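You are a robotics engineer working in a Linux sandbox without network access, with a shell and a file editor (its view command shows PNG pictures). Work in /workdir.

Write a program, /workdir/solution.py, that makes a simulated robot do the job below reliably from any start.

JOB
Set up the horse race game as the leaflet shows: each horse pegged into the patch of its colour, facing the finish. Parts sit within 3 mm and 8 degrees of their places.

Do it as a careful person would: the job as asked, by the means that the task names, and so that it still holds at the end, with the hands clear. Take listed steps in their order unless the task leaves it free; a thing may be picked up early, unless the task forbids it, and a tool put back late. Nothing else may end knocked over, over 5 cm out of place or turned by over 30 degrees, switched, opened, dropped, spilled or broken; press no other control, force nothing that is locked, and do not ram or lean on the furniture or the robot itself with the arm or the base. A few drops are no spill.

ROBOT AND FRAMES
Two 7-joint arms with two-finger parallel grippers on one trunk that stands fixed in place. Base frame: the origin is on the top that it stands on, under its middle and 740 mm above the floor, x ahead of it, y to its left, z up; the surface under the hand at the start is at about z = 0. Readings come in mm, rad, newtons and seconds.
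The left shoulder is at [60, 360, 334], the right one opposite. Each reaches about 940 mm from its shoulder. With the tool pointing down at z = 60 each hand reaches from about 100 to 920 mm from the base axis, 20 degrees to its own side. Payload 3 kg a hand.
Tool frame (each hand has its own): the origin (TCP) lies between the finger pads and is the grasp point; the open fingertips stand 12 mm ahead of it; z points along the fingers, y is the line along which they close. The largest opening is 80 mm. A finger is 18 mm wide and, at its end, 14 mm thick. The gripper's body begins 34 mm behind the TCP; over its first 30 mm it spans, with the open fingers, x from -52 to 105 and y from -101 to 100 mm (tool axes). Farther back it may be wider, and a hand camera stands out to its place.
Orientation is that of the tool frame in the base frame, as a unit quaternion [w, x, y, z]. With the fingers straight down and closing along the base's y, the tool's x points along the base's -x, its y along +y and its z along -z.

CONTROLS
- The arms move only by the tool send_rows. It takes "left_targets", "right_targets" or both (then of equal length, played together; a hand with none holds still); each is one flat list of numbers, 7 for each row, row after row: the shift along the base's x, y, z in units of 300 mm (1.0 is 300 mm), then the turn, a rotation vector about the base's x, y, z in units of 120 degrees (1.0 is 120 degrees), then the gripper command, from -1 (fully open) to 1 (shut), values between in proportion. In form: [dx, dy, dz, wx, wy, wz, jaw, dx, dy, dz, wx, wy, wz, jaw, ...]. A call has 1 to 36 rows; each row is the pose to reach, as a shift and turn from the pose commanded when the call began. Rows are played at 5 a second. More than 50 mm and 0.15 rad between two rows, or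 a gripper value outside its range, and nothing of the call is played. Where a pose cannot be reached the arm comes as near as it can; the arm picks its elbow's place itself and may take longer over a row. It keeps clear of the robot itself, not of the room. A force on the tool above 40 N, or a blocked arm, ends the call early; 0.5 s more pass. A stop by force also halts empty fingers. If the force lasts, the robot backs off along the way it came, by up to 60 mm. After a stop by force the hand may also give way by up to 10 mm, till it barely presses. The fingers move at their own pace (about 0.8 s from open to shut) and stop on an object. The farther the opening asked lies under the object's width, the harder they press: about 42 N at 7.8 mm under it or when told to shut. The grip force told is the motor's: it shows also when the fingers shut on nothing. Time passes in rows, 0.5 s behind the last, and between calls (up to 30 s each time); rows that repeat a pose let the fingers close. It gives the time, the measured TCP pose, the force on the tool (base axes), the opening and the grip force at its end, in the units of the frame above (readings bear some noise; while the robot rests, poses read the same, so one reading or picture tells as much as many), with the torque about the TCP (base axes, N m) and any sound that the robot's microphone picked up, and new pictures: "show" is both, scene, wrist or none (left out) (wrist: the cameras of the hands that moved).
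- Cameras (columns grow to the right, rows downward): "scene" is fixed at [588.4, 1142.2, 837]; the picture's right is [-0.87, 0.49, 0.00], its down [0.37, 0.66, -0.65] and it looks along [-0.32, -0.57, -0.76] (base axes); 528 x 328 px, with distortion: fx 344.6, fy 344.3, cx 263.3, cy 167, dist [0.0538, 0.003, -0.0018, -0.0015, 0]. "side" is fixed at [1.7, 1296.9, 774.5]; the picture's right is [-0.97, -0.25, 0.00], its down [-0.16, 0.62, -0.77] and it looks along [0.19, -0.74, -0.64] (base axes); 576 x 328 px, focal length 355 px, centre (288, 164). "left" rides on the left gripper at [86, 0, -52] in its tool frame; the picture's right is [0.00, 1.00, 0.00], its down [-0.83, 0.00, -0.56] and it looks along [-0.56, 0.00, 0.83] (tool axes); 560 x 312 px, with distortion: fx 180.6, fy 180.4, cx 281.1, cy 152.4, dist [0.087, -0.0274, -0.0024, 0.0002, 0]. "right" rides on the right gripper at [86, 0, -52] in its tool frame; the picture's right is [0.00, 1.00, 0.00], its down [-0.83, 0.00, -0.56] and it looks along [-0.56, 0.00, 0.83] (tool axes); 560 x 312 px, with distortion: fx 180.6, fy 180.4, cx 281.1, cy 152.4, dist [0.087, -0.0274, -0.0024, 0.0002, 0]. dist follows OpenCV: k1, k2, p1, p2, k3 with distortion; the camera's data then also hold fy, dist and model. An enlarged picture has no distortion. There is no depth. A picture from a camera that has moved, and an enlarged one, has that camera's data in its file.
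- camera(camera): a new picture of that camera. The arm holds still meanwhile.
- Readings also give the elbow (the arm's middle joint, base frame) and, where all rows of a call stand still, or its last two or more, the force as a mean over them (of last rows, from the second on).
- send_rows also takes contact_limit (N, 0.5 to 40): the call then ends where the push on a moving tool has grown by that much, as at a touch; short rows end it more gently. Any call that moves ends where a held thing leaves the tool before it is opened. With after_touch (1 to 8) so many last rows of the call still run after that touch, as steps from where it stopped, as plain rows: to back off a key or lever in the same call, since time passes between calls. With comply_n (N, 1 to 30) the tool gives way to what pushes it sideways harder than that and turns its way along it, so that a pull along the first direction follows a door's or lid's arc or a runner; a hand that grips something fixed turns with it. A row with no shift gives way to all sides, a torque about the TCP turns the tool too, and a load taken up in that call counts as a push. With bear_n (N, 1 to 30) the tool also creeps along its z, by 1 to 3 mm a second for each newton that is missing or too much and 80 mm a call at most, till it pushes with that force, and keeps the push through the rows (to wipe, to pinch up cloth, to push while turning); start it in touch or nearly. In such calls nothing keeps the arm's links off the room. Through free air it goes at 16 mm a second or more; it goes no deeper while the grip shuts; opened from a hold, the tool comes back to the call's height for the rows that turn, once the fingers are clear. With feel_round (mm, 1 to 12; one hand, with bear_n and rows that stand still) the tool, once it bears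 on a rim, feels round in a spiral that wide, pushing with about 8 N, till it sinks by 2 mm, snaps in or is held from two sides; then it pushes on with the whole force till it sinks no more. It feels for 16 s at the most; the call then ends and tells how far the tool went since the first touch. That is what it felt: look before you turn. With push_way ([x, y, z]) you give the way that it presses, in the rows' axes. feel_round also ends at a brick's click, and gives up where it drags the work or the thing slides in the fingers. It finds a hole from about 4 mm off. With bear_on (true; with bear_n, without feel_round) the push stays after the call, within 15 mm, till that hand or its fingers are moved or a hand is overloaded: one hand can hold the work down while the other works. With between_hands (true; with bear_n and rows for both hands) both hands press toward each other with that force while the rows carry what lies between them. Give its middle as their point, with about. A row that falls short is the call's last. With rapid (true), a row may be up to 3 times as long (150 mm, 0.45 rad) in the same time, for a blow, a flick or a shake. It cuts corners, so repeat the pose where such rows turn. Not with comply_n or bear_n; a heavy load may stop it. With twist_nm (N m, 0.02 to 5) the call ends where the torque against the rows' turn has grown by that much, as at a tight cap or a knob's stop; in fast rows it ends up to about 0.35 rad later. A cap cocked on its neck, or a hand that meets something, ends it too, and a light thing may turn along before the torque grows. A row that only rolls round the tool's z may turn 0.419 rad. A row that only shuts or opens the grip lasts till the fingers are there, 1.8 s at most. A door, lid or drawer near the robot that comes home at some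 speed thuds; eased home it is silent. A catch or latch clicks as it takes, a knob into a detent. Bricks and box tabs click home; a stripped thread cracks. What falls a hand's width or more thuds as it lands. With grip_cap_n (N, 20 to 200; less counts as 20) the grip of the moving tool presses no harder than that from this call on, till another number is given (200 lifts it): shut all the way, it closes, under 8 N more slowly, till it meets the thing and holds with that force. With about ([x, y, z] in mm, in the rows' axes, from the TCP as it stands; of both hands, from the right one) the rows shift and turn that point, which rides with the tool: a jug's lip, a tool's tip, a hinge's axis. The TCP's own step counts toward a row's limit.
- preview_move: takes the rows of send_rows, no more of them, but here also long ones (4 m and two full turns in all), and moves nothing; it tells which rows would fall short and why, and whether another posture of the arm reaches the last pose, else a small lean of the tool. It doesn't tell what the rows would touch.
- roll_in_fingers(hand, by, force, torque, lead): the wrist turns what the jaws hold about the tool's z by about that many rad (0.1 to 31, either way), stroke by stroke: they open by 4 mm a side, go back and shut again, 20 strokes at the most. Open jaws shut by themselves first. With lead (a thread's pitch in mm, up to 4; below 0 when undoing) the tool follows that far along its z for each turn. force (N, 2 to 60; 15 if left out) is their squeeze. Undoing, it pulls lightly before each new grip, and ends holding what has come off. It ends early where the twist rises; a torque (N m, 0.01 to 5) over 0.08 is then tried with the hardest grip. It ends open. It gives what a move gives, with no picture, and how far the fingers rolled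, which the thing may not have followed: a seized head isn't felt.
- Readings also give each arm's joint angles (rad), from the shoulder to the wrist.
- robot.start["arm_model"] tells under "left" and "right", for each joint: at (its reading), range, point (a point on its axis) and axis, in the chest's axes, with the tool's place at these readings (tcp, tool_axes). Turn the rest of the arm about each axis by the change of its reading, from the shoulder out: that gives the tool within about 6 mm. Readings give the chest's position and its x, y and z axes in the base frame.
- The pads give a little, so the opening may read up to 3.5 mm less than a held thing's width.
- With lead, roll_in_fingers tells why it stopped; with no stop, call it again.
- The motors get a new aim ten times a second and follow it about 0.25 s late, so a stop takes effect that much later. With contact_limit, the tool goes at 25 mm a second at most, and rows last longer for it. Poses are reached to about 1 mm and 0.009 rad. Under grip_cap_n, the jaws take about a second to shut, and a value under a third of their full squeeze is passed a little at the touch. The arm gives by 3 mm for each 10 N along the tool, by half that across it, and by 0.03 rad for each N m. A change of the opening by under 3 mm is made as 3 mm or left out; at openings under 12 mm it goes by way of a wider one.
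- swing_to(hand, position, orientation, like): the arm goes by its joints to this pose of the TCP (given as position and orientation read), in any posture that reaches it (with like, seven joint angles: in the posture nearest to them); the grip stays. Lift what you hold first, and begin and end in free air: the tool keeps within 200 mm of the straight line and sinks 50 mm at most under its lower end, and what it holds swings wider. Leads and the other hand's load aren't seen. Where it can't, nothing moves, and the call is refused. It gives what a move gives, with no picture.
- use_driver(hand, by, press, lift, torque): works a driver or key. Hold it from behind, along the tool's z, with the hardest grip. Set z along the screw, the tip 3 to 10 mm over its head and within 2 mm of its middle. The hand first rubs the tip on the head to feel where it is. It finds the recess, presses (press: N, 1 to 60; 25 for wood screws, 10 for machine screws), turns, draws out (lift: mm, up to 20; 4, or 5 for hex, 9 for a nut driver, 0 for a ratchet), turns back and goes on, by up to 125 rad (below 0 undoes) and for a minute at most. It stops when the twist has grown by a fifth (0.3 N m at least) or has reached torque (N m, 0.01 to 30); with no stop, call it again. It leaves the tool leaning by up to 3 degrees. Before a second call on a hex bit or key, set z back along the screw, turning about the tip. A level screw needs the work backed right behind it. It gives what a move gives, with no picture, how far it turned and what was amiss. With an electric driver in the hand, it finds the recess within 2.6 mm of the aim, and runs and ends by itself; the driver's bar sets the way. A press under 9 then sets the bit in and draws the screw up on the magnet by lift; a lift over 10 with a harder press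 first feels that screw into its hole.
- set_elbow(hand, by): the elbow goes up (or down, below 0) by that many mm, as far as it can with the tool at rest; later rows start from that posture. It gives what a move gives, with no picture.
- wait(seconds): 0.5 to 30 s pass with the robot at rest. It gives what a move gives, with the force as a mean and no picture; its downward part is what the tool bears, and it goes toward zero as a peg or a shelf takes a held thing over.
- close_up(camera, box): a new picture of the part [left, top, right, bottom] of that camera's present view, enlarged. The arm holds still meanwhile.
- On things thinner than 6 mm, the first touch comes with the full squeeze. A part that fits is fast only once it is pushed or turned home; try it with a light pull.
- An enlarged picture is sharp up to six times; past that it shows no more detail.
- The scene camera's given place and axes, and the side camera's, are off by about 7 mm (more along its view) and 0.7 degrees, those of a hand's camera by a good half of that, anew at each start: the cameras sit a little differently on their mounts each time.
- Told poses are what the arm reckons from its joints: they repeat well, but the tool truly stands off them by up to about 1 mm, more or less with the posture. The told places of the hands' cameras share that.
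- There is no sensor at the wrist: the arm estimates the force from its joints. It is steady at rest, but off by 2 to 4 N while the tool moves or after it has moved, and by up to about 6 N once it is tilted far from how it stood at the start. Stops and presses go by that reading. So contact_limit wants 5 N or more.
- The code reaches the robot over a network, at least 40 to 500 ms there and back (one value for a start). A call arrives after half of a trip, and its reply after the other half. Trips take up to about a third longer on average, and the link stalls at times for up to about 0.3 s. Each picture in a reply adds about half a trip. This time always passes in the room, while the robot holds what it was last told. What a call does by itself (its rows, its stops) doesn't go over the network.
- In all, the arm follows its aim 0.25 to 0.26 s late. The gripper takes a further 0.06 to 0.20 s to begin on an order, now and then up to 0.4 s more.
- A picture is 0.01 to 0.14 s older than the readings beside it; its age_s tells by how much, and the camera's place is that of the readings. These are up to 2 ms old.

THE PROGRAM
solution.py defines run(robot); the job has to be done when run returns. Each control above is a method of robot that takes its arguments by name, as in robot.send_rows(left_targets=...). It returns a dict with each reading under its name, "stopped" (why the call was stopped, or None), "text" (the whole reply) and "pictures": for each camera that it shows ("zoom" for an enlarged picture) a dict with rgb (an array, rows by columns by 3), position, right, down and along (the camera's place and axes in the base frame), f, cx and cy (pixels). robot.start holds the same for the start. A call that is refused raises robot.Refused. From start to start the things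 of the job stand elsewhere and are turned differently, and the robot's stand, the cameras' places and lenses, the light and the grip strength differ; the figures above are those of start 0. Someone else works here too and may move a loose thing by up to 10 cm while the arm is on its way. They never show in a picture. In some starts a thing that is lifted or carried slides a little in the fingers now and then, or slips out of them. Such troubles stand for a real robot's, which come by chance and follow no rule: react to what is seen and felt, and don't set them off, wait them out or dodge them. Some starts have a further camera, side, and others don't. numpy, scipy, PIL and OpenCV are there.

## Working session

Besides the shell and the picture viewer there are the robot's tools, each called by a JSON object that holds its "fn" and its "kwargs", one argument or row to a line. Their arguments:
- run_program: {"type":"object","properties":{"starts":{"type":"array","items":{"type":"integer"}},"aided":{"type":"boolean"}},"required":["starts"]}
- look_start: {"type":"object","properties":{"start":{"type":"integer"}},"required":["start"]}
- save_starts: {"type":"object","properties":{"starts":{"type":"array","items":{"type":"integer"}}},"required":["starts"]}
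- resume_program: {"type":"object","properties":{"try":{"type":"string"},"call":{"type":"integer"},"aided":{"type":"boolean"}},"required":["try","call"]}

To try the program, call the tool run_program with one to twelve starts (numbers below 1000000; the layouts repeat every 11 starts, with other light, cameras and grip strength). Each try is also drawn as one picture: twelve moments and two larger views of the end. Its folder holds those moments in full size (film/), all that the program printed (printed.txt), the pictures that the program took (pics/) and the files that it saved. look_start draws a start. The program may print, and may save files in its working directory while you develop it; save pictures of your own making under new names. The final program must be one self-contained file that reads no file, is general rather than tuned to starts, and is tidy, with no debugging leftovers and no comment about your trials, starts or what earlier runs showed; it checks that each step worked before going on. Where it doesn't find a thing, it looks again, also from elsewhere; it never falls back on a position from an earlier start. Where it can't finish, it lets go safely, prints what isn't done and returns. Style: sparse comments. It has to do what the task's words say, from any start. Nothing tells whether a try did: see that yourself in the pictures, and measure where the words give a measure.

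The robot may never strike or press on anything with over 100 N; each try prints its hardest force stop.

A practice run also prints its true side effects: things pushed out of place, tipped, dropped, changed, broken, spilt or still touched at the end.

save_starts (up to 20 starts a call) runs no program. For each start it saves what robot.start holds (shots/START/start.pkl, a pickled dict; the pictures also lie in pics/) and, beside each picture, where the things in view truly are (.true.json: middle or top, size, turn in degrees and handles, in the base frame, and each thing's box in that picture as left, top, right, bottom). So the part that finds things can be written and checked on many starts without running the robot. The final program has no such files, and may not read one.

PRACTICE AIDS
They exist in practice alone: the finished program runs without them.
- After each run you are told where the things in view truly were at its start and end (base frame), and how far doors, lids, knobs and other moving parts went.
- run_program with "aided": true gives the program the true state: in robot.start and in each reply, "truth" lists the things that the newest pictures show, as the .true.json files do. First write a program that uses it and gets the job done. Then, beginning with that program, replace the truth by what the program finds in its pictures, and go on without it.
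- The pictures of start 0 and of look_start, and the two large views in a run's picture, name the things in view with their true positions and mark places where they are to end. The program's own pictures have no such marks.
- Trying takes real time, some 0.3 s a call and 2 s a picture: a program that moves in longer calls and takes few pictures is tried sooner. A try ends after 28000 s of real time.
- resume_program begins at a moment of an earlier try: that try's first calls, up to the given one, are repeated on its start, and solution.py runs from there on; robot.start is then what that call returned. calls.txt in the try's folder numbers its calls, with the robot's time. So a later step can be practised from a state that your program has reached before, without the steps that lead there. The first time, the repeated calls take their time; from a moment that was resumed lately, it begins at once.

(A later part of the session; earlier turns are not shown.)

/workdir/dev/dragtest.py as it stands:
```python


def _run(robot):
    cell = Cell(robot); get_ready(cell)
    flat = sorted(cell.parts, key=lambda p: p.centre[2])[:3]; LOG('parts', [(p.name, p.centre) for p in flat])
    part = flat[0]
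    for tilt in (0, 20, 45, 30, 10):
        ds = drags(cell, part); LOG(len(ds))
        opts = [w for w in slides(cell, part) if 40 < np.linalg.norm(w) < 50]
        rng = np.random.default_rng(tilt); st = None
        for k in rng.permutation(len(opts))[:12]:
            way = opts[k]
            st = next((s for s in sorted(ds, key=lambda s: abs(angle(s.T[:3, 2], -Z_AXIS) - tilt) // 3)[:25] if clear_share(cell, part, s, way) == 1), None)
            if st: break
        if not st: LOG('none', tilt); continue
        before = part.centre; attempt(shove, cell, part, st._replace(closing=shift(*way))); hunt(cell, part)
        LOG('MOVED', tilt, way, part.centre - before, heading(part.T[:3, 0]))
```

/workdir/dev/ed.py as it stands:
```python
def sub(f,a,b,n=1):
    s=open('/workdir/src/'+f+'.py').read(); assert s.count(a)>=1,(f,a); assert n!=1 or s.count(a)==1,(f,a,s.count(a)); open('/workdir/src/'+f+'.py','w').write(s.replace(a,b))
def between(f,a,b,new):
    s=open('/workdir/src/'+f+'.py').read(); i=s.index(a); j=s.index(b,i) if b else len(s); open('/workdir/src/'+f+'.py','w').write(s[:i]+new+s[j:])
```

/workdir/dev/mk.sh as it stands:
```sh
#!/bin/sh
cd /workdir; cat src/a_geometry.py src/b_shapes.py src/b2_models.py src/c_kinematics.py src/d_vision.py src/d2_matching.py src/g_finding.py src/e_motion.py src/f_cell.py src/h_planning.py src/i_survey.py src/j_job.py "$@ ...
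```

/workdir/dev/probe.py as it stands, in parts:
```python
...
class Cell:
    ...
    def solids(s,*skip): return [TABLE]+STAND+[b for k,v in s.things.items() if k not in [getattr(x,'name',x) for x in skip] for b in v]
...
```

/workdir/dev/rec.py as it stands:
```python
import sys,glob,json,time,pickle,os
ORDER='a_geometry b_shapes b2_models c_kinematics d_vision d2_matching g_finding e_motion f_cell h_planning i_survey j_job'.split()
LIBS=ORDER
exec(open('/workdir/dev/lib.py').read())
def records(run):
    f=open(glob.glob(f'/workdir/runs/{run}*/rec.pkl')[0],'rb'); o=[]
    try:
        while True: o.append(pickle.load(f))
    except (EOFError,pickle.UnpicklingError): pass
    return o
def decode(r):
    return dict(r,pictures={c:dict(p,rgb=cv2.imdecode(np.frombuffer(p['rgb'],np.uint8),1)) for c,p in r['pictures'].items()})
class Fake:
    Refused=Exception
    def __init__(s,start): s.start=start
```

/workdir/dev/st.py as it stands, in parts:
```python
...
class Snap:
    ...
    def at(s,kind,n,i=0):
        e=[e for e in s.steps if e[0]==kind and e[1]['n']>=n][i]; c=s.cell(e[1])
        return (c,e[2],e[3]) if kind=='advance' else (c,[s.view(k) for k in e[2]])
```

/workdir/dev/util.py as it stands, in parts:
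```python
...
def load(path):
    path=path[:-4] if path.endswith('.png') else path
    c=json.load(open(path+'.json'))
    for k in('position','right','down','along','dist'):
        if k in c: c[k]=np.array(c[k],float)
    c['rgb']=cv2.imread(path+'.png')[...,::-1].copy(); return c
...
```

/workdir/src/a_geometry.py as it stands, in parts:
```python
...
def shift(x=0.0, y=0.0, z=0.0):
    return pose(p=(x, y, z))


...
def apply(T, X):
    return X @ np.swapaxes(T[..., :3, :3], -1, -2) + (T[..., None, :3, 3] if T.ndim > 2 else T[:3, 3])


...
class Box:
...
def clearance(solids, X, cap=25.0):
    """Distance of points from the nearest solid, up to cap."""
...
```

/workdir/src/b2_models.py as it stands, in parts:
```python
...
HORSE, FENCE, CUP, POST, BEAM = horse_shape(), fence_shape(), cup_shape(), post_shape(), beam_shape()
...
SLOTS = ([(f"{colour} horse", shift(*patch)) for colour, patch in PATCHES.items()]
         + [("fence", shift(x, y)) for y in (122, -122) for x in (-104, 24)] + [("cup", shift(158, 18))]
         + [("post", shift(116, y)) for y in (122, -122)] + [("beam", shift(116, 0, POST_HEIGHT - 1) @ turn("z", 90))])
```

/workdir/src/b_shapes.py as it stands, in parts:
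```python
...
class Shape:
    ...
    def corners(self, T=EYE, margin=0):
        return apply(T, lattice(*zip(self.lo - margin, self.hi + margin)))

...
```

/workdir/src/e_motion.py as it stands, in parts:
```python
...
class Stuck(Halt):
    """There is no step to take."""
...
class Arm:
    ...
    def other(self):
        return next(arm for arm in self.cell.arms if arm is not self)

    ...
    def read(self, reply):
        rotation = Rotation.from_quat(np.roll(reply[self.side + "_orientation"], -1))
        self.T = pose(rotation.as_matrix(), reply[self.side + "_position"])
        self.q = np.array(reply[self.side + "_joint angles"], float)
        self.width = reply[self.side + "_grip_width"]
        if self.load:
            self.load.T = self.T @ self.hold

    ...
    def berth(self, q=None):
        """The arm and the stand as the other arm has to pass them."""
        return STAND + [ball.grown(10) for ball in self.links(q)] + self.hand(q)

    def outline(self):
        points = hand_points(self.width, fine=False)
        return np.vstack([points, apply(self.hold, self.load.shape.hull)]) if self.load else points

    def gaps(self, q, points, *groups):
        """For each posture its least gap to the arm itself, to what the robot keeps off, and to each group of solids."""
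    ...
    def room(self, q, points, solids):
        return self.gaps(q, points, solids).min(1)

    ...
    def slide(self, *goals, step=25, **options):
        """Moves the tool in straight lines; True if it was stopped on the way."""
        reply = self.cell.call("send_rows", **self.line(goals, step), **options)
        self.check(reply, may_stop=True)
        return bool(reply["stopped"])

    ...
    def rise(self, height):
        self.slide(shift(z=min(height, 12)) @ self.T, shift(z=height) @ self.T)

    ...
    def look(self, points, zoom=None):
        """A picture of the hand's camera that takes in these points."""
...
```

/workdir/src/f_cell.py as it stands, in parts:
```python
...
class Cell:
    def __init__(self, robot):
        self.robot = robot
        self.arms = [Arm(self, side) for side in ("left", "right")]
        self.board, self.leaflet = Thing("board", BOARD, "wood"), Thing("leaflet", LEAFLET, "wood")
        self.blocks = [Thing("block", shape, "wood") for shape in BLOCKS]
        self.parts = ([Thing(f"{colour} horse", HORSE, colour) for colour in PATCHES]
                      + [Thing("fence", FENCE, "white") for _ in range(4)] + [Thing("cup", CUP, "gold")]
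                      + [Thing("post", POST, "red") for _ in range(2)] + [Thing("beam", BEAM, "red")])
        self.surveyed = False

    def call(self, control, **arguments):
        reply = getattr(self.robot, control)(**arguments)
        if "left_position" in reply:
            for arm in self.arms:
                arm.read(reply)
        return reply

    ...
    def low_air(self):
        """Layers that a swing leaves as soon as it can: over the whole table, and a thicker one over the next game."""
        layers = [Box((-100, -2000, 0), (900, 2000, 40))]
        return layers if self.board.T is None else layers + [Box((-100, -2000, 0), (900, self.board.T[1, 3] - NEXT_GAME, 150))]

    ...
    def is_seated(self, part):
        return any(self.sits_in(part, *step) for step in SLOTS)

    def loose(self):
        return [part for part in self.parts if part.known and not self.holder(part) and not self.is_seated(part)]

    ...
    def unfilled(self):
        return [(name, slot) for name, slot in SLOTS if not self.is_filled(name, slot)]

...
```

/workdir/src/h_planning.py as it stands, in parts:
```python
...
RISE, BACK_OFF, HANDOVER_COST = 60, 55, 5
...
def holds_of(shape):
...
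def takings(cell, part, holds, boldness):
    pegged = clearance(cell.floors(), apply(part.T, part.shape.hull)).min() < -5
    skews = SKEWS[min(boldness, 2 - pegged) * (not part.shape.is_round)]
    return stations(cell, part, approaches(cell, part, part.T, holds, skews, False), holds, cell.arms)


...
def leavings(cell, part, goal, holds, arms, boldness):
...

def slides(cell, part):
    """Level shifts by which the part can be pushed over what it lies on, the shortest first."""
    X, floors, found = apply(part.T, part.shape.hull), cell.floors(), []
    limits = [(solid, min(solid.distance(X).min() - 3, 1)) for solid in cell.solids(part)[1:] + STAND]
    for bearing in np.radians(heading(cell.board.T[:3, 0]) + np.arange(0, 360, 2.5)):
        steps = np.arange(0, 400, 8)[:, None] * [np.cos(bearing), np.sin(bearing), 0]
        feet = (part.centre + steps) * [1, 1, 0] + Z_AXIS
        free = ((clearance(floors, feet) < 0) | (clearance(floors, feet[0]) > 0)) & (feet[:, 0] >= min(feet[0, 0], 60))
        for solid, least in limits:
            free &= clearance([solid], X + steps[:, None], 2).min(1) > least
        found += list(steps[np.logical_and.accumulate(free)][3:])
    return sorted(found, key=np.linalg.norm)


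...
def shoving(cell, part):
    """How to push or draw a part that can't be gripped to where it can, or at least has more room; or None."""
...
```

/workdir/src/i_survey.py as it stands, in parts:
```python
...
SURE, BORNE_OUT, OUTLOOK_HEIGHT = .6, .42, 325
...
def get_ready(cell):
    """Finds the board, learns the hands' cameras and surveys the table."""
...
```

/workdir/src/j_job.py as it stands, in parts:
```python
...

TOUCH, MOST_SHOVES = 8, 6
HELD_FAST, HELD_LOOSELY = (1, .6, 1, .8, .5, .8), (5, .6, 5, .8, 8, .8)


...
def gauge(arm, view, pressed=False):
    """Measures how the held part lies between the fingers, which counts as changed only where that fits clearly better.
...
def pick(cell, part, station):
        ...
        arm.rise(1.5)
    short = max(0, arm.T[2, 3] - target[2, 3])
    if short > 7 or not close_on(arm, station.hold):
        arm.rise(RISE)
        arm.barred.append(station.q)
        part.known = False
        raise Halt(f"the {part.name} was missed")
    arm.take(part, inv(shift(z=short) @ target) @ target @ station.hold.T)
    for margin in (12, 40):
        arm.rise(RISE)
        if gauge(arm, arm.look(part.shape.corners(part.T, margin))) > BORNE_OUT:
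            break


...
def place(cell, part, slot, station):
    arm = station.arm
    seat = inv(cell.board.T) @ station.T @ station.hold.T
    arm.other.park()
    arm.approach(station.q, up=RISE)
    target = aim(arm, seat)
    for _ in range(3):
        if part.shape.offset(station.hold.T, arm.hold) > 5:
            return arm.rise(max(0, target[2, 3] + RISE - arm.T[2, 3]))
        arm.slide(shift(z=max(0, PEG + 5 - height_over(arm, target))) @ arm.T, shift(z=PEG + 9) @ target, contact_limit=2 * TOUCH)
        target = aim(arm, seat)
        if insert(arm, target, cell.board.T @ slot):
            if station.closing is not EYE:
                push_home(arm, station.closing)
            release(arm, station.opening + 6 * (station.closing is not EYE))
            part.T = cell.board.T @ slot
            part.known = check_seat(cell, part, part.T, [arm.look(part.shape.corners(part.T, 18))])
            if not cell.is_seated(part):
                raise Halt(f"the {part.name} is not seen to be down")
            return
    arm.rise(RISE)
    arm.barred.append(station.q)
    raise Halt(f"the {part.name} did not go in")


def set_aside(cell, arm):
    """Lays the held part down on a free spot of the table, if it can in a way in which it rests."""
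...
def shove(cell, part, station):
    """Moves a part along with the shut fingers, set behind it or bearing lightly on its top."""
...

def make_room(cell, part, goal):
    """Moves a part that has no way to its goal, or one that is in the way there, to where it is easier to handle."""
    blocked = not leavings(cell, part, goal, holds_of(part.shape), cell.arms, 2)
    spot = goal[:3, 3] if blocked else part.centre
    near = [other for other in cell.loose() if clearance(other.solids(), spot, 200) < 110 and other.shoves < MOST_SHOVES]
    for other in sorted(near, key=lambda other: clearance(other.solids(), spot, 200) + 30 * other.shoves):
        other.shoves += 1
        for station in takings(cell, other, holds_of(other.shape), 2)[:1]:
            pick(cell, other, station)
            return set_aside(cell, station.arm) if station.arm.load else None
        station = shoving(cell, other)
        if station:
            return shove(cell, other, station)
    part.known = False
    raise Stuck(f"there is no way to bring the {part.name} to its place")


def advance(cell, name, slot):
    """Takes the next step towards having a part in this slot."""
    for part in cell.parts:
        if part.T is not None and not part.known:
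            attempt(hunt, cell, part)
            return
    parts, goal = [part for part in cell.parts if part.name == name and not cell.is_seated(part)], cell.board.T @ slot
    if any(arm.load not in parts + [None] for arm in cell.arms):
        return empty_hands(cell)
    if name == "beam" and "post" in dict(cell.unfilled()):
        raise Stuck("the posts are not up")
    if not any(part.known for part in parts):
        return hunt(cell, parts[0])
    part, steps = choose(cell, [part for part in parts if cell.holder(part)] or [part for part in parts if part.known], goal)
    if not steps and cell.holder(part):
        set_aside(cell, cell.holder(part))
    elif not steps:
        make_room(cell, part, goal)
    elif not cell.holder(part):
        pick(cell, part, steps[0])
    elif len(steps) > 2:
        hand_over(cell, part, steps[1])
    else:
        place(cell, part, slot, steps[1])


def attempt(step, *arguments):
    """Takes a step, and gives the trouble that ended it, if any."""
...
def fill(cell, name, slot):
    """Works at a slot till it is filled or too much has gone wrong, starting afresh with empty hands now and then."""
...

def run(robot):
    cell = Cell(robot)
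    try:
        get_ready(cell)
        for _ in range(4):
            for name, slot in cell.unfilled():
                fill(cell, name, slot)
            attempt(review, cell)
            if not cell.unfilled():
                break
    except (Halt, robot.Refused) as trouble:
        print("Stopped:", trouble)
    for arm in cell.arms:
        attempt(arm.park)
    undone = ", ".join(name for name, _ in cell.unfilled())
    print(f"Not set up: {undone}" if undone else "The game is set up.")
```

```bash
cd /workdir; python - <<'E'
exec(open('dev/ed.py').read())
between('j_job', "    arm.slide(shift(z=30) @ start, start, contact_limit=TOUCH)\n    if arm.T[2, 3] < start[2, 3] + (9", "    arm.rise(RISE)\n\n\n# ---------------------------------------------------------------- the job",
'''    arm.slide(shift(z=30) @ start, shift(z=10) @ start, contact_limit=TOUCH)
    arm.slide(start, step=2, contact_limit=6)
    if arm.T[2, 3] < start[2, 3] + (9 if on_top else 2.5):
        start = arm.T
        if on_top:
            arm.slide(start, start, station.closing @ start, step=6 + length / 40, bear_n=8, push_way=[0, 0, -1])
        else:
            arm.slide(station.closing @ start, contact_limit=TOUCH)
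            arm.slide(shift(*-4 * way) @ arm.T)
        part.T = shift(*(arm.T - start)[:2, 3]) @ part.T
''')
E
cat dev/ed.py; grep -n "def shove" -A32 src/j_job.py
```

```text
def sub(f,a,b,n=1):
    s=open('/workdir/src/'+f+'.py').read(); assert s.count(a)>=1,(f,a); assert n!=1 or s.count(a)==1,(f,a,s.count(a)); open('/workdir/src/'+f+'.py','w').write(s.replace(a,b))
def between(f,a,b,new):
    s=open('/workdir/src/'+f+'.py').read(); i=s.index(a); j=s.index(b,i) if b else len(s); open('/workdir/src/'+f+'.py','w').write(s[:i]+new+s[j:])
225:def shove(cell, part, station):
226-    """Moves a part along with the shut fingers, set behind it or bearing lightly on its top."""
227-    arm, way = station.arm, unit(station.closing[:3, 3])
228-    arm.other.park()
229-    arm.grip(0)
230-    arm.approach(station.q, up=RISE)
231-    view, seen = inspect(arm, part)
232-    if seen is None and not part.is_sure:
233-        part.not_at.append(part.centre)
234-        return hunt(cell, part, [view])
235-    if seen is not None and part.shape.offset(seen, part.T) > 8:
236-        part.T = seen
237-        return
238-    moved, on_top = np.zeros(3) if seen is None else apply(seen, part.shape.centre) - part.centre, station.hold is ON_TOP
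239-    moved = moved - 4 * Z_AXIS if on_top else (moved @ way) * way
240-    start, part.known = shift(*moved) @ station.T @ inv(view.tool) @ arm.T, False
241-    arm.slide(shift(z=30) @ start, shift(z=10) @ start, contact_limit=TOUCH)
242-    arm.slide(start, step=2, contact_limit=6)
243-    if arm.T[2, 3] < start[2, 3] + (9 if on_top else 2.5):
244-        start = arm.T
245-        if on_top:
246-            arm.slide(start, start, station.closing @ start, step=6 + length / 40, bear_n=8, push_way=[0, 0, -1])
247-        else:
248-            arm.slide(station.closing @ start, contact_limit=TOUCH)
249-            arm.slide(shift(*-4 * way) @ arm.T)
250-        part.T = shift(*(arm.T - start)[:2, 3]) @ part.T
251-    arm.rise(RISE)
252-
253-
254-# ---------------------------------------------------------------- the job
255-
256-def choose(cell, parts, goal):
257-    """That one of the parts that is easiest to bring to the goal, and the way; those on or right by the board come first."""
```

```bash
cd /workdir; python - <<'E'
exec(open('dev/ed.py').read())
sub('j_job', """    arm.slide(shift(z=30) @ start, shift(z=10) @ start, contact_limit=TOUCH)
    arm.slide(start, step=2, contact_limit=6)
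""", """    if not arm.slide(shift(z=30) @ start, shift(z=10) @ start, contact_limit=TOUCH):
        arm.slide(start, step=2, contact_limit=6)
""")
sub('j_job', "step=6 + length / 40, bear_n", "step=12, bear_n")
E
sh dev/mk.sh dev/wrap.py dev/dragtest.py; python -c "import solution"
```

```text
(no output)
```

{"fn": "run_program", "kwargs": {
  "starts": [5]
}}

```text
start 5: the program ran to its end; ended at 358 s after 169 calls; force stops 1, the hardest at 40 N; side effects: none; picture: runs/037_start5/film.png
truly, at the start (base frame, mm): race track board middle [343.0, 383.0, 11.0], turned -89.0 degrees; red horse middle [83.0, 662.0, 25.0], turned -25.0 degrees; blue horse middle [512.0, 700.0, 25.0], turned 83.0 degrees; yellow horse middle [460.0, 629.0, 25.0], turned 163.0 degrees; purple horse middle [182.0, 675.0, 6.0], turned 164.0 degrees; orange horse middle [63.0, 496.0, 25.0], turned -127.0 degrees; black horse middle [353.0, 827.0, 25.0], turned -46.0 degrees; white fence middle [216.0, 72.0, 30.0], turned 125.0 degrees; white fence middle [270.0, 102.0, 30.0], turned -90.0 degrees; white fence middle [328.0, 179.0, 20.0], turned -179.0 degrees; white fence middle [360.0, 102.0, 30.0], turned -90.0 degrees; striped post middle [415.0, 150.0, 58.0], turned -90.0 degrees; striped post middle [415.0, 102.0, 58.0], turned -90.0 degrees; little gold cup middle [519.0, 115.0, 25.0], turned -154.0 degrees; finish beam middle [271.0, -6.0, 13.0], turned -89.0 degrees; horse block middle [325.0, 680.0, 10.0], turned -90.0 degrees
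truly, at the end (base frame, mm): race track board middle [343.0, 383.0, 11.0], turned -89.0 degrees; red horse middle [83.0, 662.0, 25.0], turned -25.0 degrees; blue horse middle [512.0, 700.0, 25.0], turned 83.0 degrees; yellow horse middle [460.0, 629.0, 25.0], turned 163.0 degrees; purple horse middle [182.0, 675.0, 6.0], turned 164.0 degrees; orange horse middle [63.0, 496.0, 25.0], turned -127.0 degrees; black horse middle [353.0, 827.0, 25.0], turned -46.0 degrees; white fence middle [216.0, 72.0, 30.0], turned 125.0 degrees; white fence middle [270.0, 102.0, 30.0], turned -90.0 degrees; white fence middle [328.0, 179.0, 20.0], turned -179.0 degrees; white fence middle [360.0, 102.0, 30.0], turned -90.0 degrees; striped post middle [415.0, 150.0, 58.0], turned -90.0 degrees; striped post middle [415.0, 102.0, 58.0], turned -90.0 degrees; little gold cup middle [519.0, 115.0, 25.0], turned -154.0 degrees; finish beam middle [199.0, -2.0, 13.0], turned -88.0 degrees; fence block middle [325.0, 102.0, 10.0], turned -90.0 degrees
```

```bash
cd /workdir; grep -v "search\|tumbled\|tour\|seat\|stock" runs/037_start5/log.txt | cut -c1-230 | tail -60
```

```text
   1    0.0    4 glimpse 0.93 (array([333.5, 387.4]), -88)
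  12   20.1    7 board [343.  382.4  22. ] -89.0
  20   37.7   10 align left True [-0.6 -0.1 -8.6  0.  -0.  -0.1] [343.6 384.6  21.9] -89.0
  32   68.3   13 align right True [ 2.4  0.3  3.5  0.3 -0.2  0.3] [343.3 383.3  21.9] -89.0
  72  112.0   65 parts [('beam', array([270. ,  -5.7,  13. ])), ('fence', array([327.6, 179.7,  20. ])), ('black horse', array([352.9, 828.2,  24.6]))]
  72  112.0   68 2200
  72  112.0   80 SHOVE beam [270.   -5.7  13. ] right tilt 0 [282.9  -4.3  38. ] [-28.6 -38.6   0. ]
  79  157.5   80     fit inspect beam 0.39 [-13.8  -0.7  -0.1  -0.1   0.   -0.8] yaw 1.1 tilt 0.1 
  81  163.5   80    rows r 6 [283.6  -3.6  38.6] F [ 0.1  0.6 -0.1] w 0.0  the force on the tool changed by as much as was a
  83  167.1   80   shoved to [242.  -42.8  13. ] 
  83  167.1   80 HUNT beam
  94  177.4   83  found beam [241.6 -42.3  13. ] tilt 0 0 
  94  177.4   83 MOVED 0 [-28.6 -38.6   0. ] [-28.3 -36.6  -0. ] 0.9818240675261939
  94  177.4   86 2119
  94  177.4   96 SHOVE beam [241.6 -42.3  13. ] right tilt 20 [252.4 -44.9  40.4] [-9.2 47.1  0. ]
  98  198.3   96     fit inspect beam 0.78 [ 2.1 -1.4 -1.1 -0.  -0.  -0.1] yaw 0.9 tilt 0.0 
 100  204.2   96    rows r 6 [254.5 -46.6  40.8] F [-1.4  1.3 -0.1] w 0.0  the force on the tool changed by as much as was a
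 102  207.8   96   shoved to [233.1   4.8  13. ] 
 102  207.8   96 HUNT beam
 112  214.5   99  found beam [233.4   2.2  13. ] tilt 0 0 
 112  214.5   99 MOVED 20 [-9.2 47.1  0. ] [-8.3 44.5  0. ] 0.9626990571354903
 112  214.5  102 1824
 112  214.5  112 SHOVE beam [233.4   2.2  13. ] left tilt 45 [217.9  -0.6  40.8] [-42.2 -22.9   0. ]
 119  248.1  113     fit inspect beam 0.75 [ 1.3  1.6 -0.3 -0.2 -0.1  0.3] yaw 1.2 tilt 0.2 
 121  253.9  113    rows l 5 [220.   -0.3  40.9] F [ 0.6 -1.4  1.2] w 0.0  the force on the tool changed by as much as was a
 123  257.6  113   shoved to [192.5 -20.9  13. ] 
 123  257.6  113 HUNT beam
 131  265.7  114    doubtful block
 131  265.7  116  found beam [193.  -17.5  13. ] tilt 0 0 
 131  265.7  116 MOVED 45 [-42.2 -22.9   0. ] [-40.3 -19.7  -0. ] 1.0777623479703475
 131  265.7  120 1605
 131  265.7  130 SHOVE beam [193.  -17.5  13. ] left tilt 30 [205.1 -14.7  40.9] [47.4 -7.5  0. ]
 135  287.9  130     fit inspect beam 0.70 [ 0.  -0.7 -1.  -0.2  0.   0. ] yaw 1.1 tilt 0.2 
 137  293.6  130    rows l 6 [205.  -16.7  40.8] F [ 0.3 -1.5 -0.1] w 0.0  the force on the tool changed by as much as was a
 139  297.3  130   shoved to [239.7 -25.7  13. ] 
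 139  297.3  130 HUNT beam
 149  304.9  133  found beam [239.8 -25.1  13. ] tilt 0 0 
 149  304.9  133 MOVED 30 [47.4 -7.5  0. ] [46.8 -7.6  0. ] 1.0706418748313826
 149  304.9  137 2079
 149  304.9  148 SHOVE beam [239.8 -25.1  13. ] right tilt 10 [248.  -28.6  39.4] [-40.9  25.1   0. ]
 157  338.6  148     fit inspect beam 0.56 [-1.8 -1.7 -1.1  0.1 -0.1 -0.2] yaw 0.9 tilt 0.1 
 159  344.3  148    rows r 6 [246.3 -29.7  39.8] F [-0.8  1.2  2. ] w 0.0  the force on the tool passed its limit at 40 N (t
 161  348.5  148   shoved to [200.4   1.   13. ] 
 161  348.5  148 HUNT beam
 169  356.7  150    doubtful fence
 169  356.7  150    doubtful fence
 169  356.7  174  found beam [197.9  -2.2  13. ] tilt 0 0 
 169  356.7  174 MOVED 10 [-40.9  25.1   0. ] [-42.   22.9   0. ] 1.3255975245064386
 169  356.7  174 end
```

```bash
cd /workdir; cp -r src src_bak11; grep -n -B4 -A1 "no way there" runs/034_start780/log.txt | grep -v "search\|tumbled" | cut -c1-250 | head -70; cat dev/st.py
```

```text
154- 260  432.4   83     seat fence True True 0.63 0.42 0.60 0.51 
155- 260  432.4   83 ===  fence [-104. -122.    0.]
156- 260  432.4   84  plan fence [  77.9 -190.5   20. ] 4.0 [r c3.1 tilt30 roll0 at[26.  0. 23.] w8+14] [r c0.6 tilt30 roll0 at[26.  0. 23.] w8+7]
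157- 260  432.4   84   pick
158: 265  445.2   86   REFUSED swing_to right [  73.5 -164.6  137.9] it found no way there; nothing moved
159: 269  451.1   86   REFUSED swing_to right [  73.5 -164.6   92.9] it found no way there; nothing moved
160- 273  452.7   86     fit inspect fence 0.71 [ 1.6 -1.  -0.1  0.  -0.1  0.1] yaw -80.2 tilt 0.1 
--
242- 386  646.6  114    closed True 15.4 16
243- 388  647.9  116     gauge 0.07 0.35 0.08 0.08 0.76 0.36 0.38 0.09 n68 0.92 SLID [32.   0.  22.9] [-0.1 22.5  0.1] tilt 22.9 
244- 388  647.9  116  plan beam [ 283.2 -408.5   35. ] 5.3 [r c5.3 tilt52 roll-0 at[-82.   0.  34.] w17+7]
245- 388  647.9  116   place
246: 388  647.9  118 HALT in place the right arm has no way there
247- 388  647.9  119  plan beam [ 283.2 -408.5   35. ] 6.1 <meet [518. -54. 280.] w16> [l c0.2 tilt15 roll0 at[-55.   0.  14.] w16+7]
248- 388  647.9  119   hand_over
249: 389  654.6  122 HALT in hand_over the right arm has no way there
250- 389  654.6  123  plan beam [ 283.2 -408.4   34.5] 6.1 <meet [390. -87. 280.] w16> [l c0.2 tilt15 roll0 at[-55.   0.  14.] w16+7]
251- 389  654.6  123   hand_over
252: 390  658.6  125 HALT in hand_over the right arm has no way there
253- 390  658.6  126  plan beam [ 283.2 -408.4   34.5] 6.1 <meet [428. -75. 210.] w16> [l c0.2 tilt15 roll0 at[-55.   0.  14.] w16+7]
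254- 390  658.6  126   hand_over
255: 391  662.6  129 HALT in hand_over the right arm has no way there
256- 391  662.6  129 SET ASIDE
257: 391  662.6  136 HALT in set_aside the right arm has no way there
258- 391  662.6  136 SET ASIDE
259: 391  662.6  142 HALT in set_aside the right arm has no way there
260- 391  662.6  142 SET ASIDE
261: 391  662.6  148 HALT in set_aside the right arm has no way there
262- 394  689.2  148 HUNT beam
exec(open('/workdir/dev/rec.py').read())
np.set_printoptions(precision=1,suppress=True,linewidth=220)
exec(open('/workdir/dev/wrap.py').read().split('_K=')[0].replace('# DEV',''))
class Snap:
    def __init__(s,run):
        s.dir=glob.glob(f'/workdir/runs/{run}')[0]; s.start=pickle.load(open(s.dir+'/rec.pkl','rb')); f=open(s.dir+'/snap.pkl','rb'); s.pics={}; s.steps=[]
        try:
            while True:
                e=pickle.load(f)
                if e[0]=='view': s.pics[e[1]]=e[2:]
                else: s.steps.append(e)
        except (EOFError,pickle.UnpicklingError): pass
    def cell(s,st):
        c=Cell(Fake(s.start)); c.surveyed=st['surveyed']; c.truth=st['truth']; c.n=st['n']
        for t,(T,k,na) in zip([c.board,c.leaflet]+c.blocks+c.parts,st['things']): t.T,t.known,t.not_at=T,k,list(na)
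        for a,d in zip(c.arms,st['arms']):
            a.__dict__.update(d); a.barred=list(a.barred); a.load=None if d['load'] is None else c.parts[d['load']]
        return c
    def view(s,key):
        p,cast,mount,bl=s.pics[key]; p=dict(p,rgb=cv2.imdecode(np.frombuffer(p['rgb'],np.uint8),1))
        v=View(p,cast,mount,[Box(-b[2],b[2],b[1]) if b[0]=='box' else Ball(b[1],b[2]) for b in bl]); v.raw=p['rgb']; return v
    def at(s,kind,n,i=0):
        e=[e for e in s.steps if e[0]==kind and e[1]['n']>=n][i]; c=s.cell(e[1])
        return (c,e[2],e[3]) if kind=='advance' else (c,[s.view(k) for k in e[2]])
```

```bash
cd /workdir; sed -n 232,290p runs/034_start780/log.txt | cut -c1-250; python - <<'E'
exec(open('dev/st.py').read())
S=Snap('034_start780'); c,name,slot=S.at('advance',388)
a=c.arms[1]; print(a.T[:3,3],a.load.name,a.load.centre, c.board.T[:3,3])
groups=[c.solids(a.load),a.other.berth()]+[[l] for l in c.low_air()]
print(a.gaps(a.q[None],a.outline(),*groups))
for s in c.solids(a.load):
    g=a.room(a.q[None],a.outline(),[s])
    if g<15: print(getattr(s,'T',None)[:3,3],s.half,g)
E
```

```text
 370  616.6  112     fit aim board 0.70 [ 0.1 -0.1 -0.7  0.1 -0.  -0. ] yaw -90.4 tilt 0.1 
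 371  619.4  112    rows l 7 [ 196.  -141.2   78.4] F [-2.6 -0.8  0.1] w 14.0  the force on the tool changed by as much as was a
 372  619.4  113     gauge 0.71 0.49 0.54 0.62 0.52 0.46 0.42 n7 0.71  [-1.3 -0.1  0.6] [ 0.1 -0.1 -0. ] tilt 0.1 
 372  619.4  113    INSERT True 0.2 [0.5 0.1 0.2]
 375  622.7  113     seat post True True 0.60 0.43 
 375  622.7  113 ===  beam [116.   0.  75.]
 375  622.7  114  plan beam [ 273.  -405.8   13. ] 3.0 [r c0.6 tilt30 roll0 at[-79.   0.  21.] w16+14] [r c0.5 tilt30 roll0 at[-79.   0.  21.] w16+7]
 375  622.7  114   pick
 383  640.5  114     fit inspect beam 0.81 [-1.2 -1.8 -0.8 -0.   0.1  0.3] yaw -4.0 tilt 0.1 
 384  644.3  114    rows r 4 [ 350.6 -412.6   23.9] F [ 1.  -1.5  1.2] w 31.9  the force on the tool changed by as much as was a
 386  646.6  114    closed True 15.4 16
 388  647.9  116     gauge 0.07 0.35 0.08 0.08 0.76 0.36 0.38 0.09 n68 0.92 SLID [32.   0.  22.9] [-0.1 22.5  0.1] tilt 22.9 
 388  647.9  116  plan beam [ 283.2 -408.5   35. ] 5.3 [r c5.3 tilt52 roll-0 at[-82.   0.  34.] w17+7]
 388  647.9  116   place
 388  647.9  118 HALT in place the right arm has no way there
 388  647.9  119  plan beam [ 283.2 -408.5   35. ] 6.1 <meet [518. -54. 280.] w16> [l c0.2 tilt15 roll0 at[-55.   0.  14.] w16+7]
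 388  647.9  119   hand_over
 389  654.6  122 HALT in hand_over the right arm has no way there
 389  654.6  123  plan beam [ 283.2 -408.4   34.5] 6.1 <meet [390. -87. 280.] w16> [l c0.2 tilt15 roll0 at[-55.   0.  14.] w16+7]
 389  654.6  123   hand_over
 390  658.6  125 HALT in hand_over the right arm has no way there
 390  658.6  126  plan beam [ 283.2 -408.4   34.5] 6.1 <meet [428. -75. 210.] w16> [l c0.2 tilt15 roll0 at[-55.   0.  14.] w16+7]
 390  658.6  126   hand_over
 391  662.6  129 HALT in hand_over the right arm has no way there
 391  662.6  129 SET ASIDE
 391  662.6  136 HALT in set_aside the right arm has no way there
 391  662.6  136 SET ASIDE
 391  662.6  142 HALT in set_aside the right arm has no way there
 391  662.6  142 SET ASIDE
 391  662.6  148 HALT in set_aside the right arm has no way there
 394  689.2  148 HUNT beam
 399  690.8  149 tour [array([ 558. , -410.2,  359.7])]
 402  693.7  149 tour [array([ 398.3, -679. ,  358.9])]
 402  693.7  149     seat post False False 0.00 0.00 
 402  693.7  150     seat post True True 0.63 0.44 
 402  693.7  150     seat beam False False 0.00 0.00 0.00 0.00 
 402  693.7  151    search beam [(1.19, 290, -409, 13), (0.89, 290, -406, 8), (0.42, 290, -414, 13), (0.38, 283, -408, 8)]
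 402  693.7  153    search post [(0.5, 326, -436, 8), (0.49, 336, -436, 8), (0.48, 339, -436, 8), (0.47, 309, -437, 8), (0.32, 303, -441, 8)]
 402  693.7  171    tumbled post [(0.43, 353, -430, 0, 86), (0.43, 353, -431, 1, 84), (0.42, 285, -426, -2, 87), (0.41, 349, -430, -1, 88)]
 402  693.7  171 stock; missing ['post'] True
 402  693.7  171  found beam [ 289.9 -409.3   13. ] tilt 0 0 
 402  693.7  171 HUNT post
 409  722.2  172 tour [array([ 527.3, -414.6,  359. ]), array([ 520.7, -406.3,  381.3])]
 414  724.2  172 tour [array([ 546.5, -143.1,  382.7])]
 414  724.2  173     seat post True True 0.54 0.48 
 414  724.2  173 stock; missing [] True
 414  724.2  173  found post [ 439.6 -142.6   59.9] tilt 0 0 
 414  724.2  173  plan beam [ 289.9 -409.3   13. ] 3.0 [r c0.6 tilt30 roll-0 at[-79.   0.  21.] w16+14] [r c0.5 tilt30 roll0 at[-79.   0.  21.] w16+7]
 414  724.2  173   pick
 418  729.1  173     fit inspect beam 0.81 [-1.9 -0.  -0.8  0.   0.2 -0. ] yaw -3.5 tilt 0.2 
 419  733.0  173    rows r 4 [ 367.2 -413.2   23.9] F [ 1.3 -0.7 -0.6] w 29.7  the force on the tool changed by as much as was a
 421  735.3  173    closed True 15.4 16
 423  736.6  174     gauge 0.86 0.86 0.86 0.86 0.88 0.86 0.86 0.22 n8 0.88  [-0.   0.   0.2] [-0.1  0.5 -0.2] tilt 0.4 
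 423  736.6  174  plan beam [ 287.7 -408.3   72.3] 0.6 [r c0.6 tilt30 roll-0 at[-80.   0.  26.] w16+7]
 423  736.6  174   place
 426  738.8  174     gauge 0.69 0.69 0.69 0.69 0.91 0.69 0.69 0.31 n8 0.91 SLID [ 6.7 -0.3  9.5] [ 0.7  5.5 -0.7] tilt 5.3 
 426  738.8  174     fit aim board 0.73 [-1.5 -0.9 -0.1  0.1  0.1 -0. ] yaw -90.5 tilt 0.1 
 427  740.6  174  plan beam [ 317.6 -141.4  162.1] 0.6 [r c0.6 tilt35 roll1 at[-81.   0.  30.] w16+7]
 427  740.6  174   place
[ 350.6 -413.    86.3] beam [ 283.2 -408.5   35. ] [318.5 -25.7  21.9]
[[178.3  25.  -29.3  22.8 -19.9 -42.1]]
[  0.   0. -50.] [1200. 2000.   50.] [-29.3]
```

```bash
cd /workdir; python - <<'E'
exec(open('dev/ed.py').read())
sub('f_cell', "layers = [Box((-100, -2000, 0), (900, 2000, 40))]", "layers = [Box((-100, -2000, -500), (900, 2000, 40))]")
sub('f_cell', "layers + [Box((-100, -2000, 0), (900, self.board", "layers + [Box((-100, -2000, -500), (900, self.board")
sub('f_cell', "        self.surveyed = False\n", "        self.surveyed = self.heard_fall = False\n")
sub('f_cell', """        if "left_position" in reply:
""", """        self.heard_fall |= "thud" in reply["text"]
        if "left_position" in reply:
""")
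sub('j_job', """    for margin in (12, 40):
        arm.rise(RISE)
        if gauge(arm, arm.look(part.shape.corners(part.T, margin))) > BORNE_OUT:
            break
""", """    for margin in (12, 40, 40):
        arm.rise(RISE)
        support = gauge(arm, arm.look(part.shape.corners(part.T, margin)))
        if (support > BORNE_OUT or margin > 12) and apply(part.T, part.shape.hull)[:, 2].min() > 20:
            break
""")
between('j_job', "def make_room(cell, part, goal):", "def advance(", '''def make_room(cell, part, goal):
    """Moves a part that has no way to its goal, or one that is in the way there, to where it is easier to handle."""
    blocked = not leavings(cell, part, goal, holds_of(part.shape), cell.arms, 2)
    spot = goal[:3, 3] if blocked else part.centre
    queue = {other: clearance(other.solids(), spot, 200) for other in cell.loose() if clearance(other.solids(), spot, 200) < 110}
    queue.update({other: 45 for other in hindrance(cell, part, goal, spot)})
    for other in sorted((other for other in queue if other.shoves < MOST_SHOVES), key=lambda other: queue[other] + 30 * other.shoves):
        other.shoves += 1
        for station in takings(cell, other, holds_of(other.shape), 2)[:1]:
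            pick(cell, other, station)
            return set_aside(cell, station.arm) if station.arm.load else None
        station = None if cell.is_seated(other) else shoving(cell, other)
        if station:
            return shove(cell, other, station)
    part.known = False
    raise Stuck(f"there is no way to bring the {part.name} to its place")


''')
sub('h_planning', "def slides(cell, part):", '''def hindrance(cell, part, goal, spot):
    """The seated part, if any, that has to come out again before this one can be gripped and set in."""
    def has_way_without(group):
        homes = [other.T for other in group]
        for other in group:
            other.T = shift(z=-500) @ other.T
        has_way = takings(cell, part, holds, 1) and leavings(cell, part, goal, holds, cell.arms, 1)
        for other, home in zip(group, homes):
            other.T = home
        return has_way

    holds, gaps = holds_of(part.shape), {other: clearance(other.solids(), spot, 200) for other in cell.parts if cell.is_seated(other)}
    near = sorted((other for other in gaps if gaps[other] < 150), key=gaps.get)[:4]
    beam = [other for other in gaps if other.shape is BEAM]
    groups = [[], beam] + [[other] for other in near] + [near[:count] for count in range(2, len(near) + 1)]
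    for group in groups if near else ():
        group = list(dict.fromkeys(beam + group)) if group else []
        if has_way_without(group):
            return group[:1]
    return []


def slides(cell, part):''')
between('j_job', "def run(robot):", None, '''def set_up(cell, slots):
    """Fills these slots in their order and checks them, at once where something was heard to fall."""
    for count, step in enumerate(slots):
        fill(cell, *step)
        if cell.heard_fall:
            cell.heard_fall = False
            attempt(review, cell)
            for earlier in slots[:count + 1]:
                fill(cell, *earlier)
    attempt(review, cell)


def run(robot):
    cell = Cell(robot)
    try:
        get_ready(cell)
        for count in STAGES:
            if cell.unfilled():
                set_up(cell, SLOTS[:count])
    except (Halt, robot.Refused) as trouble:
        print("Stopped:", trouble)
    for arm in cell.arms:
        attempt(arm.park)
    undone = ", ".join(name for name, _ in cell.unfilled())
    print(f"Not set up: {undone}" if undone else "The game is set up.")
''')
sub('j_job', "TOUCH, MOST_SHOVES = 8, 6\n", "TOUCH, MOST_SHOVES = 8, 6\nSTAGES = (6, 11) + (len(SLOTS),) * 4\n")
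sub('j_job', '''    for _ in range(3):
        for arm in cell.arms:
            arm.barred.clear()
''', '''    for _ in range(3):
        for arm in cell.arms:
            arm.barred.clear()
''')
E
python - <<'E'
import pickle
f=open('/workdir/runs/034_start776/rec.pkl','rb'); pickle.load(f); n=0; kinds={}
try:
    while True:
        name,k,r=pickle.load(f); n+=1
        if isinstance(r,dict):
            kinds.setdefault(name,sorted(r))
            if 'thud' in r['text']: print(n,name,[l for l in r['text'].split('\n') if 'thud' in l],sorted(r))
except EOFError: pass
for k,v in kinds.items(): print(k,'text' in v)
E
grep -n "SLOTS" -B1 -A8 src/b2_models.py | head -40; cat dev/u4.py
```

```text
373 send_rows ['heard: thud'] ['chest axes', 'chest position', 'heard', 'left_elbow', 'left_finger_force', 'left_force', 'left_ft_torque', 'left_grip_width', 'left_joint angles', 'left_mean force', 'left_orientation', 'left_position', 'pictures', "right joints allow a turn about the tool's z of", 'right_elbow', 'right_finger_force', 'right_force', 'right_ft_torque', 'right_grip_width', 'right_joint angles', 'right_mean force', 'right_orientation', 'right_position', 'stopped', 'stopped in row 2 (right hand)', 't', 'text', 'the right tool went since the first touch']
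close_up True
send_rows True
swing_to True
preview_move True
116-# The leaflet's steps: each part with its pose on the board, whose x points to the finish.
117:SLOTS = ([(f"{colour} horse", shift(*patch)) for colour, patch in PATCHES.items()]
118-         + [("fence", shift(x, y)) for y in (122, -122) for x in (-104, 24)] + [("cup", shift(158, 18))]
119-         + [("post", shift(116, y)) for y in (122, -122)] + [("beam", shift(116, 0, POST_HEIGHT - 1) @ turn("z", 90))])
exec(open('/workdir/dev/st.py').read())
def probe(run,n,name):
    S=Snap(run); c,_,_=S.at('advance',n); part=next(p for p in c.parts if p.name==name); print(run,n,part.centre,part.known,round(heading(part.T[:3,0])))
    seated=sorted([p for p in c.parts if c.is_seated(p)],key=lambda p:clearance(p.solids(),part.centre,500))
    print([(p.name,int(clearance(p.solids(),part.centre,500))) for p in seated])
    def test(gone):
        Ts=[p.T for p in gone]
        for p in gone: p.T,p.known=None,False
        t=time.time(); out=[[(s.arm.side[0],round(s.cost+s.hold.cost,1),round(angle(s.T[:3,2],-Z_AXIS))) for s in takings(c,part,holds_of(part.shape),b)[:2]] for b in (0,2)]
        print('  without',[p.name for p in gone],out,round(time.time()-t,1))
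        for p,T in zip(gone,Ts): p.T,p.known=T,True
    test([])
    for p in seated[:4]: test([p])
    test(seated[:2]); test(seated[:3]); test(seated)
probe('034_start771',300,'purple horse'); probe('034_start771',340,'purple horse'); probe('034_start776',538,'black horse'); probe('034_start776',578,'black horse')
```

```bash
cd /workdir; head -20 dev/rec.py; sh dev/mk.sh; cat > dev/w1.py <<'E'
exec(open('/workdir/dev/st.py').read())
def probe(run,n,name):
    S=Snap(run); c,_,slot=S.at('advance',n); part=next(p for p in c.parts if p.name==name); t=time.time()
    print(run,n,part.centre,[p.name for p in hindrance(c,part,c.board.T@slot,part.centre)],round(time.time()-t,1))
probe('034_start771',300,'purple horse'); probe('034_start776',538,'black horse'); probe('034_start776',578,'black horse')
for run in sorted(glob.glob('/workdir/runs/033_*')):
    S=Snap(os.path.basename(run)); c=S.cell([e for e in S.steps if e[0]=='advance'][0][1]); homes=[p.T for p in c.parts]
    order=[]
    for name,slot in SLOTS:
        p=next(p for p in c.parts if p.name==name and p not in order); order.append(p)
    out=[]
    for upto in (11,14):
        for p,(name,slot) in list(zip(order,SLOTS))[:upto]: p.T=c.board.T@slot
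        o=''
        for p,(name,slot) in list(zip(order,SLOTS))[:upto]:
            T=p.T; tk=bool(takings(c,p,holds_of(p.shape),1)); p.T=homes[c.parts.index(p)]
            lv=bool(leavings(c,p,T,holds_of(p.shape),c.arms,1))
            if not lv: o+=f' [{name} blocked; out: {[q.name for q in hindrance(c,p,T,T[:3,3])]}]'
            if not tk: o+=f' ({name} stuck)'
            p.T=T
        out.append(o)
    print(run[-3:],out,flush=True)
E
time python dev/w1.py
```

```text
import sys,glob,json,time,pickle,os
ORDER='a_geometry b_shapes b2_models c_kinematics d_vision d2_matching g_finding e_motion f_cell h_planning i_survey j_job'.split()
LIBS=ORDER
exec(open('/workdir/dev/lib.py').read())
def records(run):
    f=open(glob.glob(f'/workdir/runs/{run}*/rec.pkl')[0],'rb'); o=[]
    try:
        while True: o.append(pickle.load(f))
    except (EOFError,pickle.UnpicklingError): pass
    return o
def decode(r):
    return dict(r,pictures={c:dict(p,rgb=cv2.imdecode(np.frombuffer(p['rgb'],np.uint8),1)) for c,p in r['pictures'].items()})
class Fake:
    Refused=Exception
    def __init__(s,start): s.start=start
034_start771 300 [181.9 459.8   6.3] [] 0.5
034_start776 538 [407.  188.2  28.3] ['beam'] 3.5
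034_start776 578 [410.2 169.4  28.3] ['beam'] 3.3
770 ['', " [post blocked; out: ['beam']] (post stuck)"]
771 [' (fence stuck)', ' (fence stuck)']
772 ['', '']
773 ['', '']
Still running in the background as job /tmp/bash_jobs.1000/c8baf13dabf8 (pid 4054).
```

```bash
cd /workdir; cat /tmp/bash_jobs.1000/c8baf13dabf8/stdout /tmp/bash_jobs.1000/c8baf13dabf8/stderr; cat /tmp/bash_jobs.1000/c8baf13dabf8/rc; ps aux | grep w1.py | head
```

```text
import sys,glob,json,time,pickle,os
ORDER='a_geometry b_shapes b2_models c_kinematics d_vision d2_matching g_finding e_motion f_cell h_planning i_survey j_job'.split()
LIBS=ORDER
exec(open('/workdir/dev/lib.py').read())
def records(run):
    f=open(glob.glob(f'/workdir/runs/{run}*/rec.pkl')[0],'rb'); o=[]
    try:
        while True: o.append(pickle.load(f))
    except (EOFError,pickle.UnpicklingError): pass
    return o
def decode(r):
    return dict(r,pictures={c:dict(p,rgb=cv2.imdecode(np.frombuffer(p['rgb'],np.uint8),1)) for c,p in r['pictures'].items()})
class Fake:
    Refused=Exception
    def __init__(s,start): s.start=start
034_start771 300 [181.9 459.8   6.3] [] 0.5
034_start776 538 [407.  188.2  28.3] ['beam'] 3.5
034_start776 578 [410.2 169.4  28.3] ['beam'] 3.3
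770 ['', " [post blocked; out: ['beam']] (post stuck)"]
771 [' (fence stuck)', ' (fence stuck)']
772 ['', '']
773 ['', '']
774 [' (fence stuck)', " [fence blocked; out: ['beam']] (fence stuck)"]
775 ['', ' (fence stuck)']
776 ['', '']
777 [' (fence stuck)', ' (fence stuck)']
778 [' (fence stuck)', ' (fence stuck)']
agent     4085  0.0  0.0   4320  2652 ?        S    20:53   0:00 grep w1.pycat: /tmp/bash_jobs.1000/c8baf13dabf8/rc: No such file or directory
```

```bash
cd /workdir; kill -- -$(cat /tmp/bash_jobs.1000/c8baf13dabf8/pid); sh dev/mk.sh dev/wrap.py; python -c "import solution"; python -m pyflakes solution.py 2>&1 | head
```

```text
python3.13: No module named pyflakes
```

{"fn": "run_program", "kwargs": {
  "starts": [886]
}}

```text
start 886: the program crashed; ended at 864 s after 403 calls; force stops 1, the hardest at 59 N; side effects: none; picture: runs/038_start886/film.png
truly, at the start (base frame, mm): race track board middle [325.0, 272.0, 11.0], turned -91.0 degrees; red horse middle [330.0, 749.0, 25.0], turned 58.0 degrees; blue horse middle [512.0, 582.0, 25.0], turned 6.0 degrees; yellow horse middle [218.0, 723.0, 25.0], turned 168.0 degrees; purple horse middle [78.0, 539.0, 25.0], turned 92.0 degrees; orange horse middle [169.0, 498.0, 25.0], turned -139.0 degrees; black horse middle [519.0, 642.0, 25.0], turned 111.0 degrees; white fence middle [72.0, 194.0, 20.0], turned -38.0 degrees; white fence middle [117.0, 28.0, 20.0], turned 41.0 degrees; white fence middle [322.0, -10.0, 30.0], turned -88.0 degrees; white fence middle [367.0, -8.0, 30.0], turned -88.0 degrees; striped post middle [420.0, 42.0, 58.0], turned -88.0 degrees; striped post middle [422.0, -6.0, 58.0], turned -88.0 degrees; little gold cup middle [72.0, -72.0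, 25.0], turned -29.0 degrees; finish beam middle [466.0, -113.0, 13.0], turned 91.0 degrees; race game leaflet middle [586.0, 332.0, 133.0], turned -90.0 degrees
truly, at the end (base frame, mm): race track board middle [324.0, 272.0, 11.0], turned -91.0 degrees; red horse middle [416.0, 402.0, 37.0], turned -91.0 degrees; blue horse middle [379.0, 339.0, 37.0], turned -90.0 degrees; yellow horse middle [344.0, 404.0, 37.0], turned -91.0 degrees; purple horse middle [307.0, 341.0, 37.0], turned -91.0 degrees; orange horse middle [272.0, 405.0, 37.0], turned -91.0 degrees; black horse middle [235.0, 342.0, 37.0], turned -92.0 degrees; white fence middle [204.0, 378.0, 32.0], turned 89.0 degrees; white fence middle [202.0, 250.0, 32.0], turned -91.0 degrees; white fence middle [446.0, 246.0, 32.0], turned -91.0 degrees; white fence middle [447.0, 374.0, 32.0], turned -91.0 degrees; striped post middle [420.0, 42.0, 58.0], turned -88.0 degrees; striped post middle [422.0, -6.0, 58.0], turned -88.0 degrees; little gold cup middle [41.0, -95.0, 11.0], turned -101.0 degrees; finish beam middle [466.0, -113.0, 13.0], turned 91.0 degrees; chocolate ring donut middle [241.0, -186.0, 18.0], turned -35.0 degrees
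Traceback (most recent call last):
  File "solution.py", line 2419, in run
    _run(R); log('end')
    ~~~~^^^
  File "solution.py", line 2299, in run
    set_up(cell, SLOTS[:count])
    ~~~~~~^^^^^^^^^^^^^^^^^^^^^
  File "solution.py", line 2284, in set_up
    fill(cell, *step)
    ~~~~^^^^^^^^^^^^^
  File "solution.py", line 2379, in g
    try: r=f(*a,**k)
           ~^^^^^^^^
  File "solution.py", line 2263, in fill
    setbacks += filter(None, [attempt(advance, cell, name, slot)])
                              ~~~~~~~^^^^^^^^^^^^^^^^^^^^^^^^^^^
  File "solution.py", line 2239, in attempt
    step(*arguments)
    ~~~~^^^^^^^^^^^^
  File "solution.py", line 2361, in advance
    pickle.dump(('advance',state(c),name,slot),out); out.flush(); return adv(c,name,slot,*a)
                                                                         ~~~^^^^^^^^^^^^^^^^
  File "solution.py", line 2214, in advance
    attempt(hunt, cell, part)
    ~~~~~~~^^^^^^^^^^^^^^^^^^
  File "solution.py", line 2239, in attempt
    step(*arguments)
    ~~~~^^^^^^^^^^^^
  File "solution.py", line 2379, in g
    try: r=f(*a,**k)
           ~^^^^^^^^
  File "solution.py", line 1886, in hunt
    take_stock(cell, views, None if left else part)
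    ~~~~~~~~~~^^^^^^^^^^^^^^^^^^^^^^^^^^^^^^^^^^^^^
  File "solution.py", line 2379, in g
    try: r=f(*a,**k)
           ~^^^^^^^^
  File "solution.py", line 2363, in take_stock
    pickle.dump(('stock',state(c),[view(v) for v in views]),out); out.flush(); return stock(c,views,*a,**k)
                                                                                      ~~~~~^^^^^^^^^^^^^^^^
  File "solution.py", line 1848, in take_stock
    find_fixtures(cell, views)
    ~~~~~~~~~~~~~^^^^^^^^^^^^^
  File "solution.py", line 1822, in find_fixtures
    if not block.known or is_doubtful(block, plans, blockers):
                          ~~~~~~~~~~~^^^^^^^^^^^^^^^^^^^^^^^^
  File "solution.py", line 2379, in g
    try: r=f(*a,**k)
           ~^^^^^^^^
  File "solution.py", line 1786, in is_doubtful
    if max(plan.worth(thing.centre, thing.shape.size / 3) for plan in plans) < .6:
       ~~~^^^^^^^^^^^^^^^^^^^^^^^^^^^^^^^^^^^^^^^^^^^^^^^^^^^^^^^^^^^^^^^^^^
ValueError: max() iterable argument is empty
```

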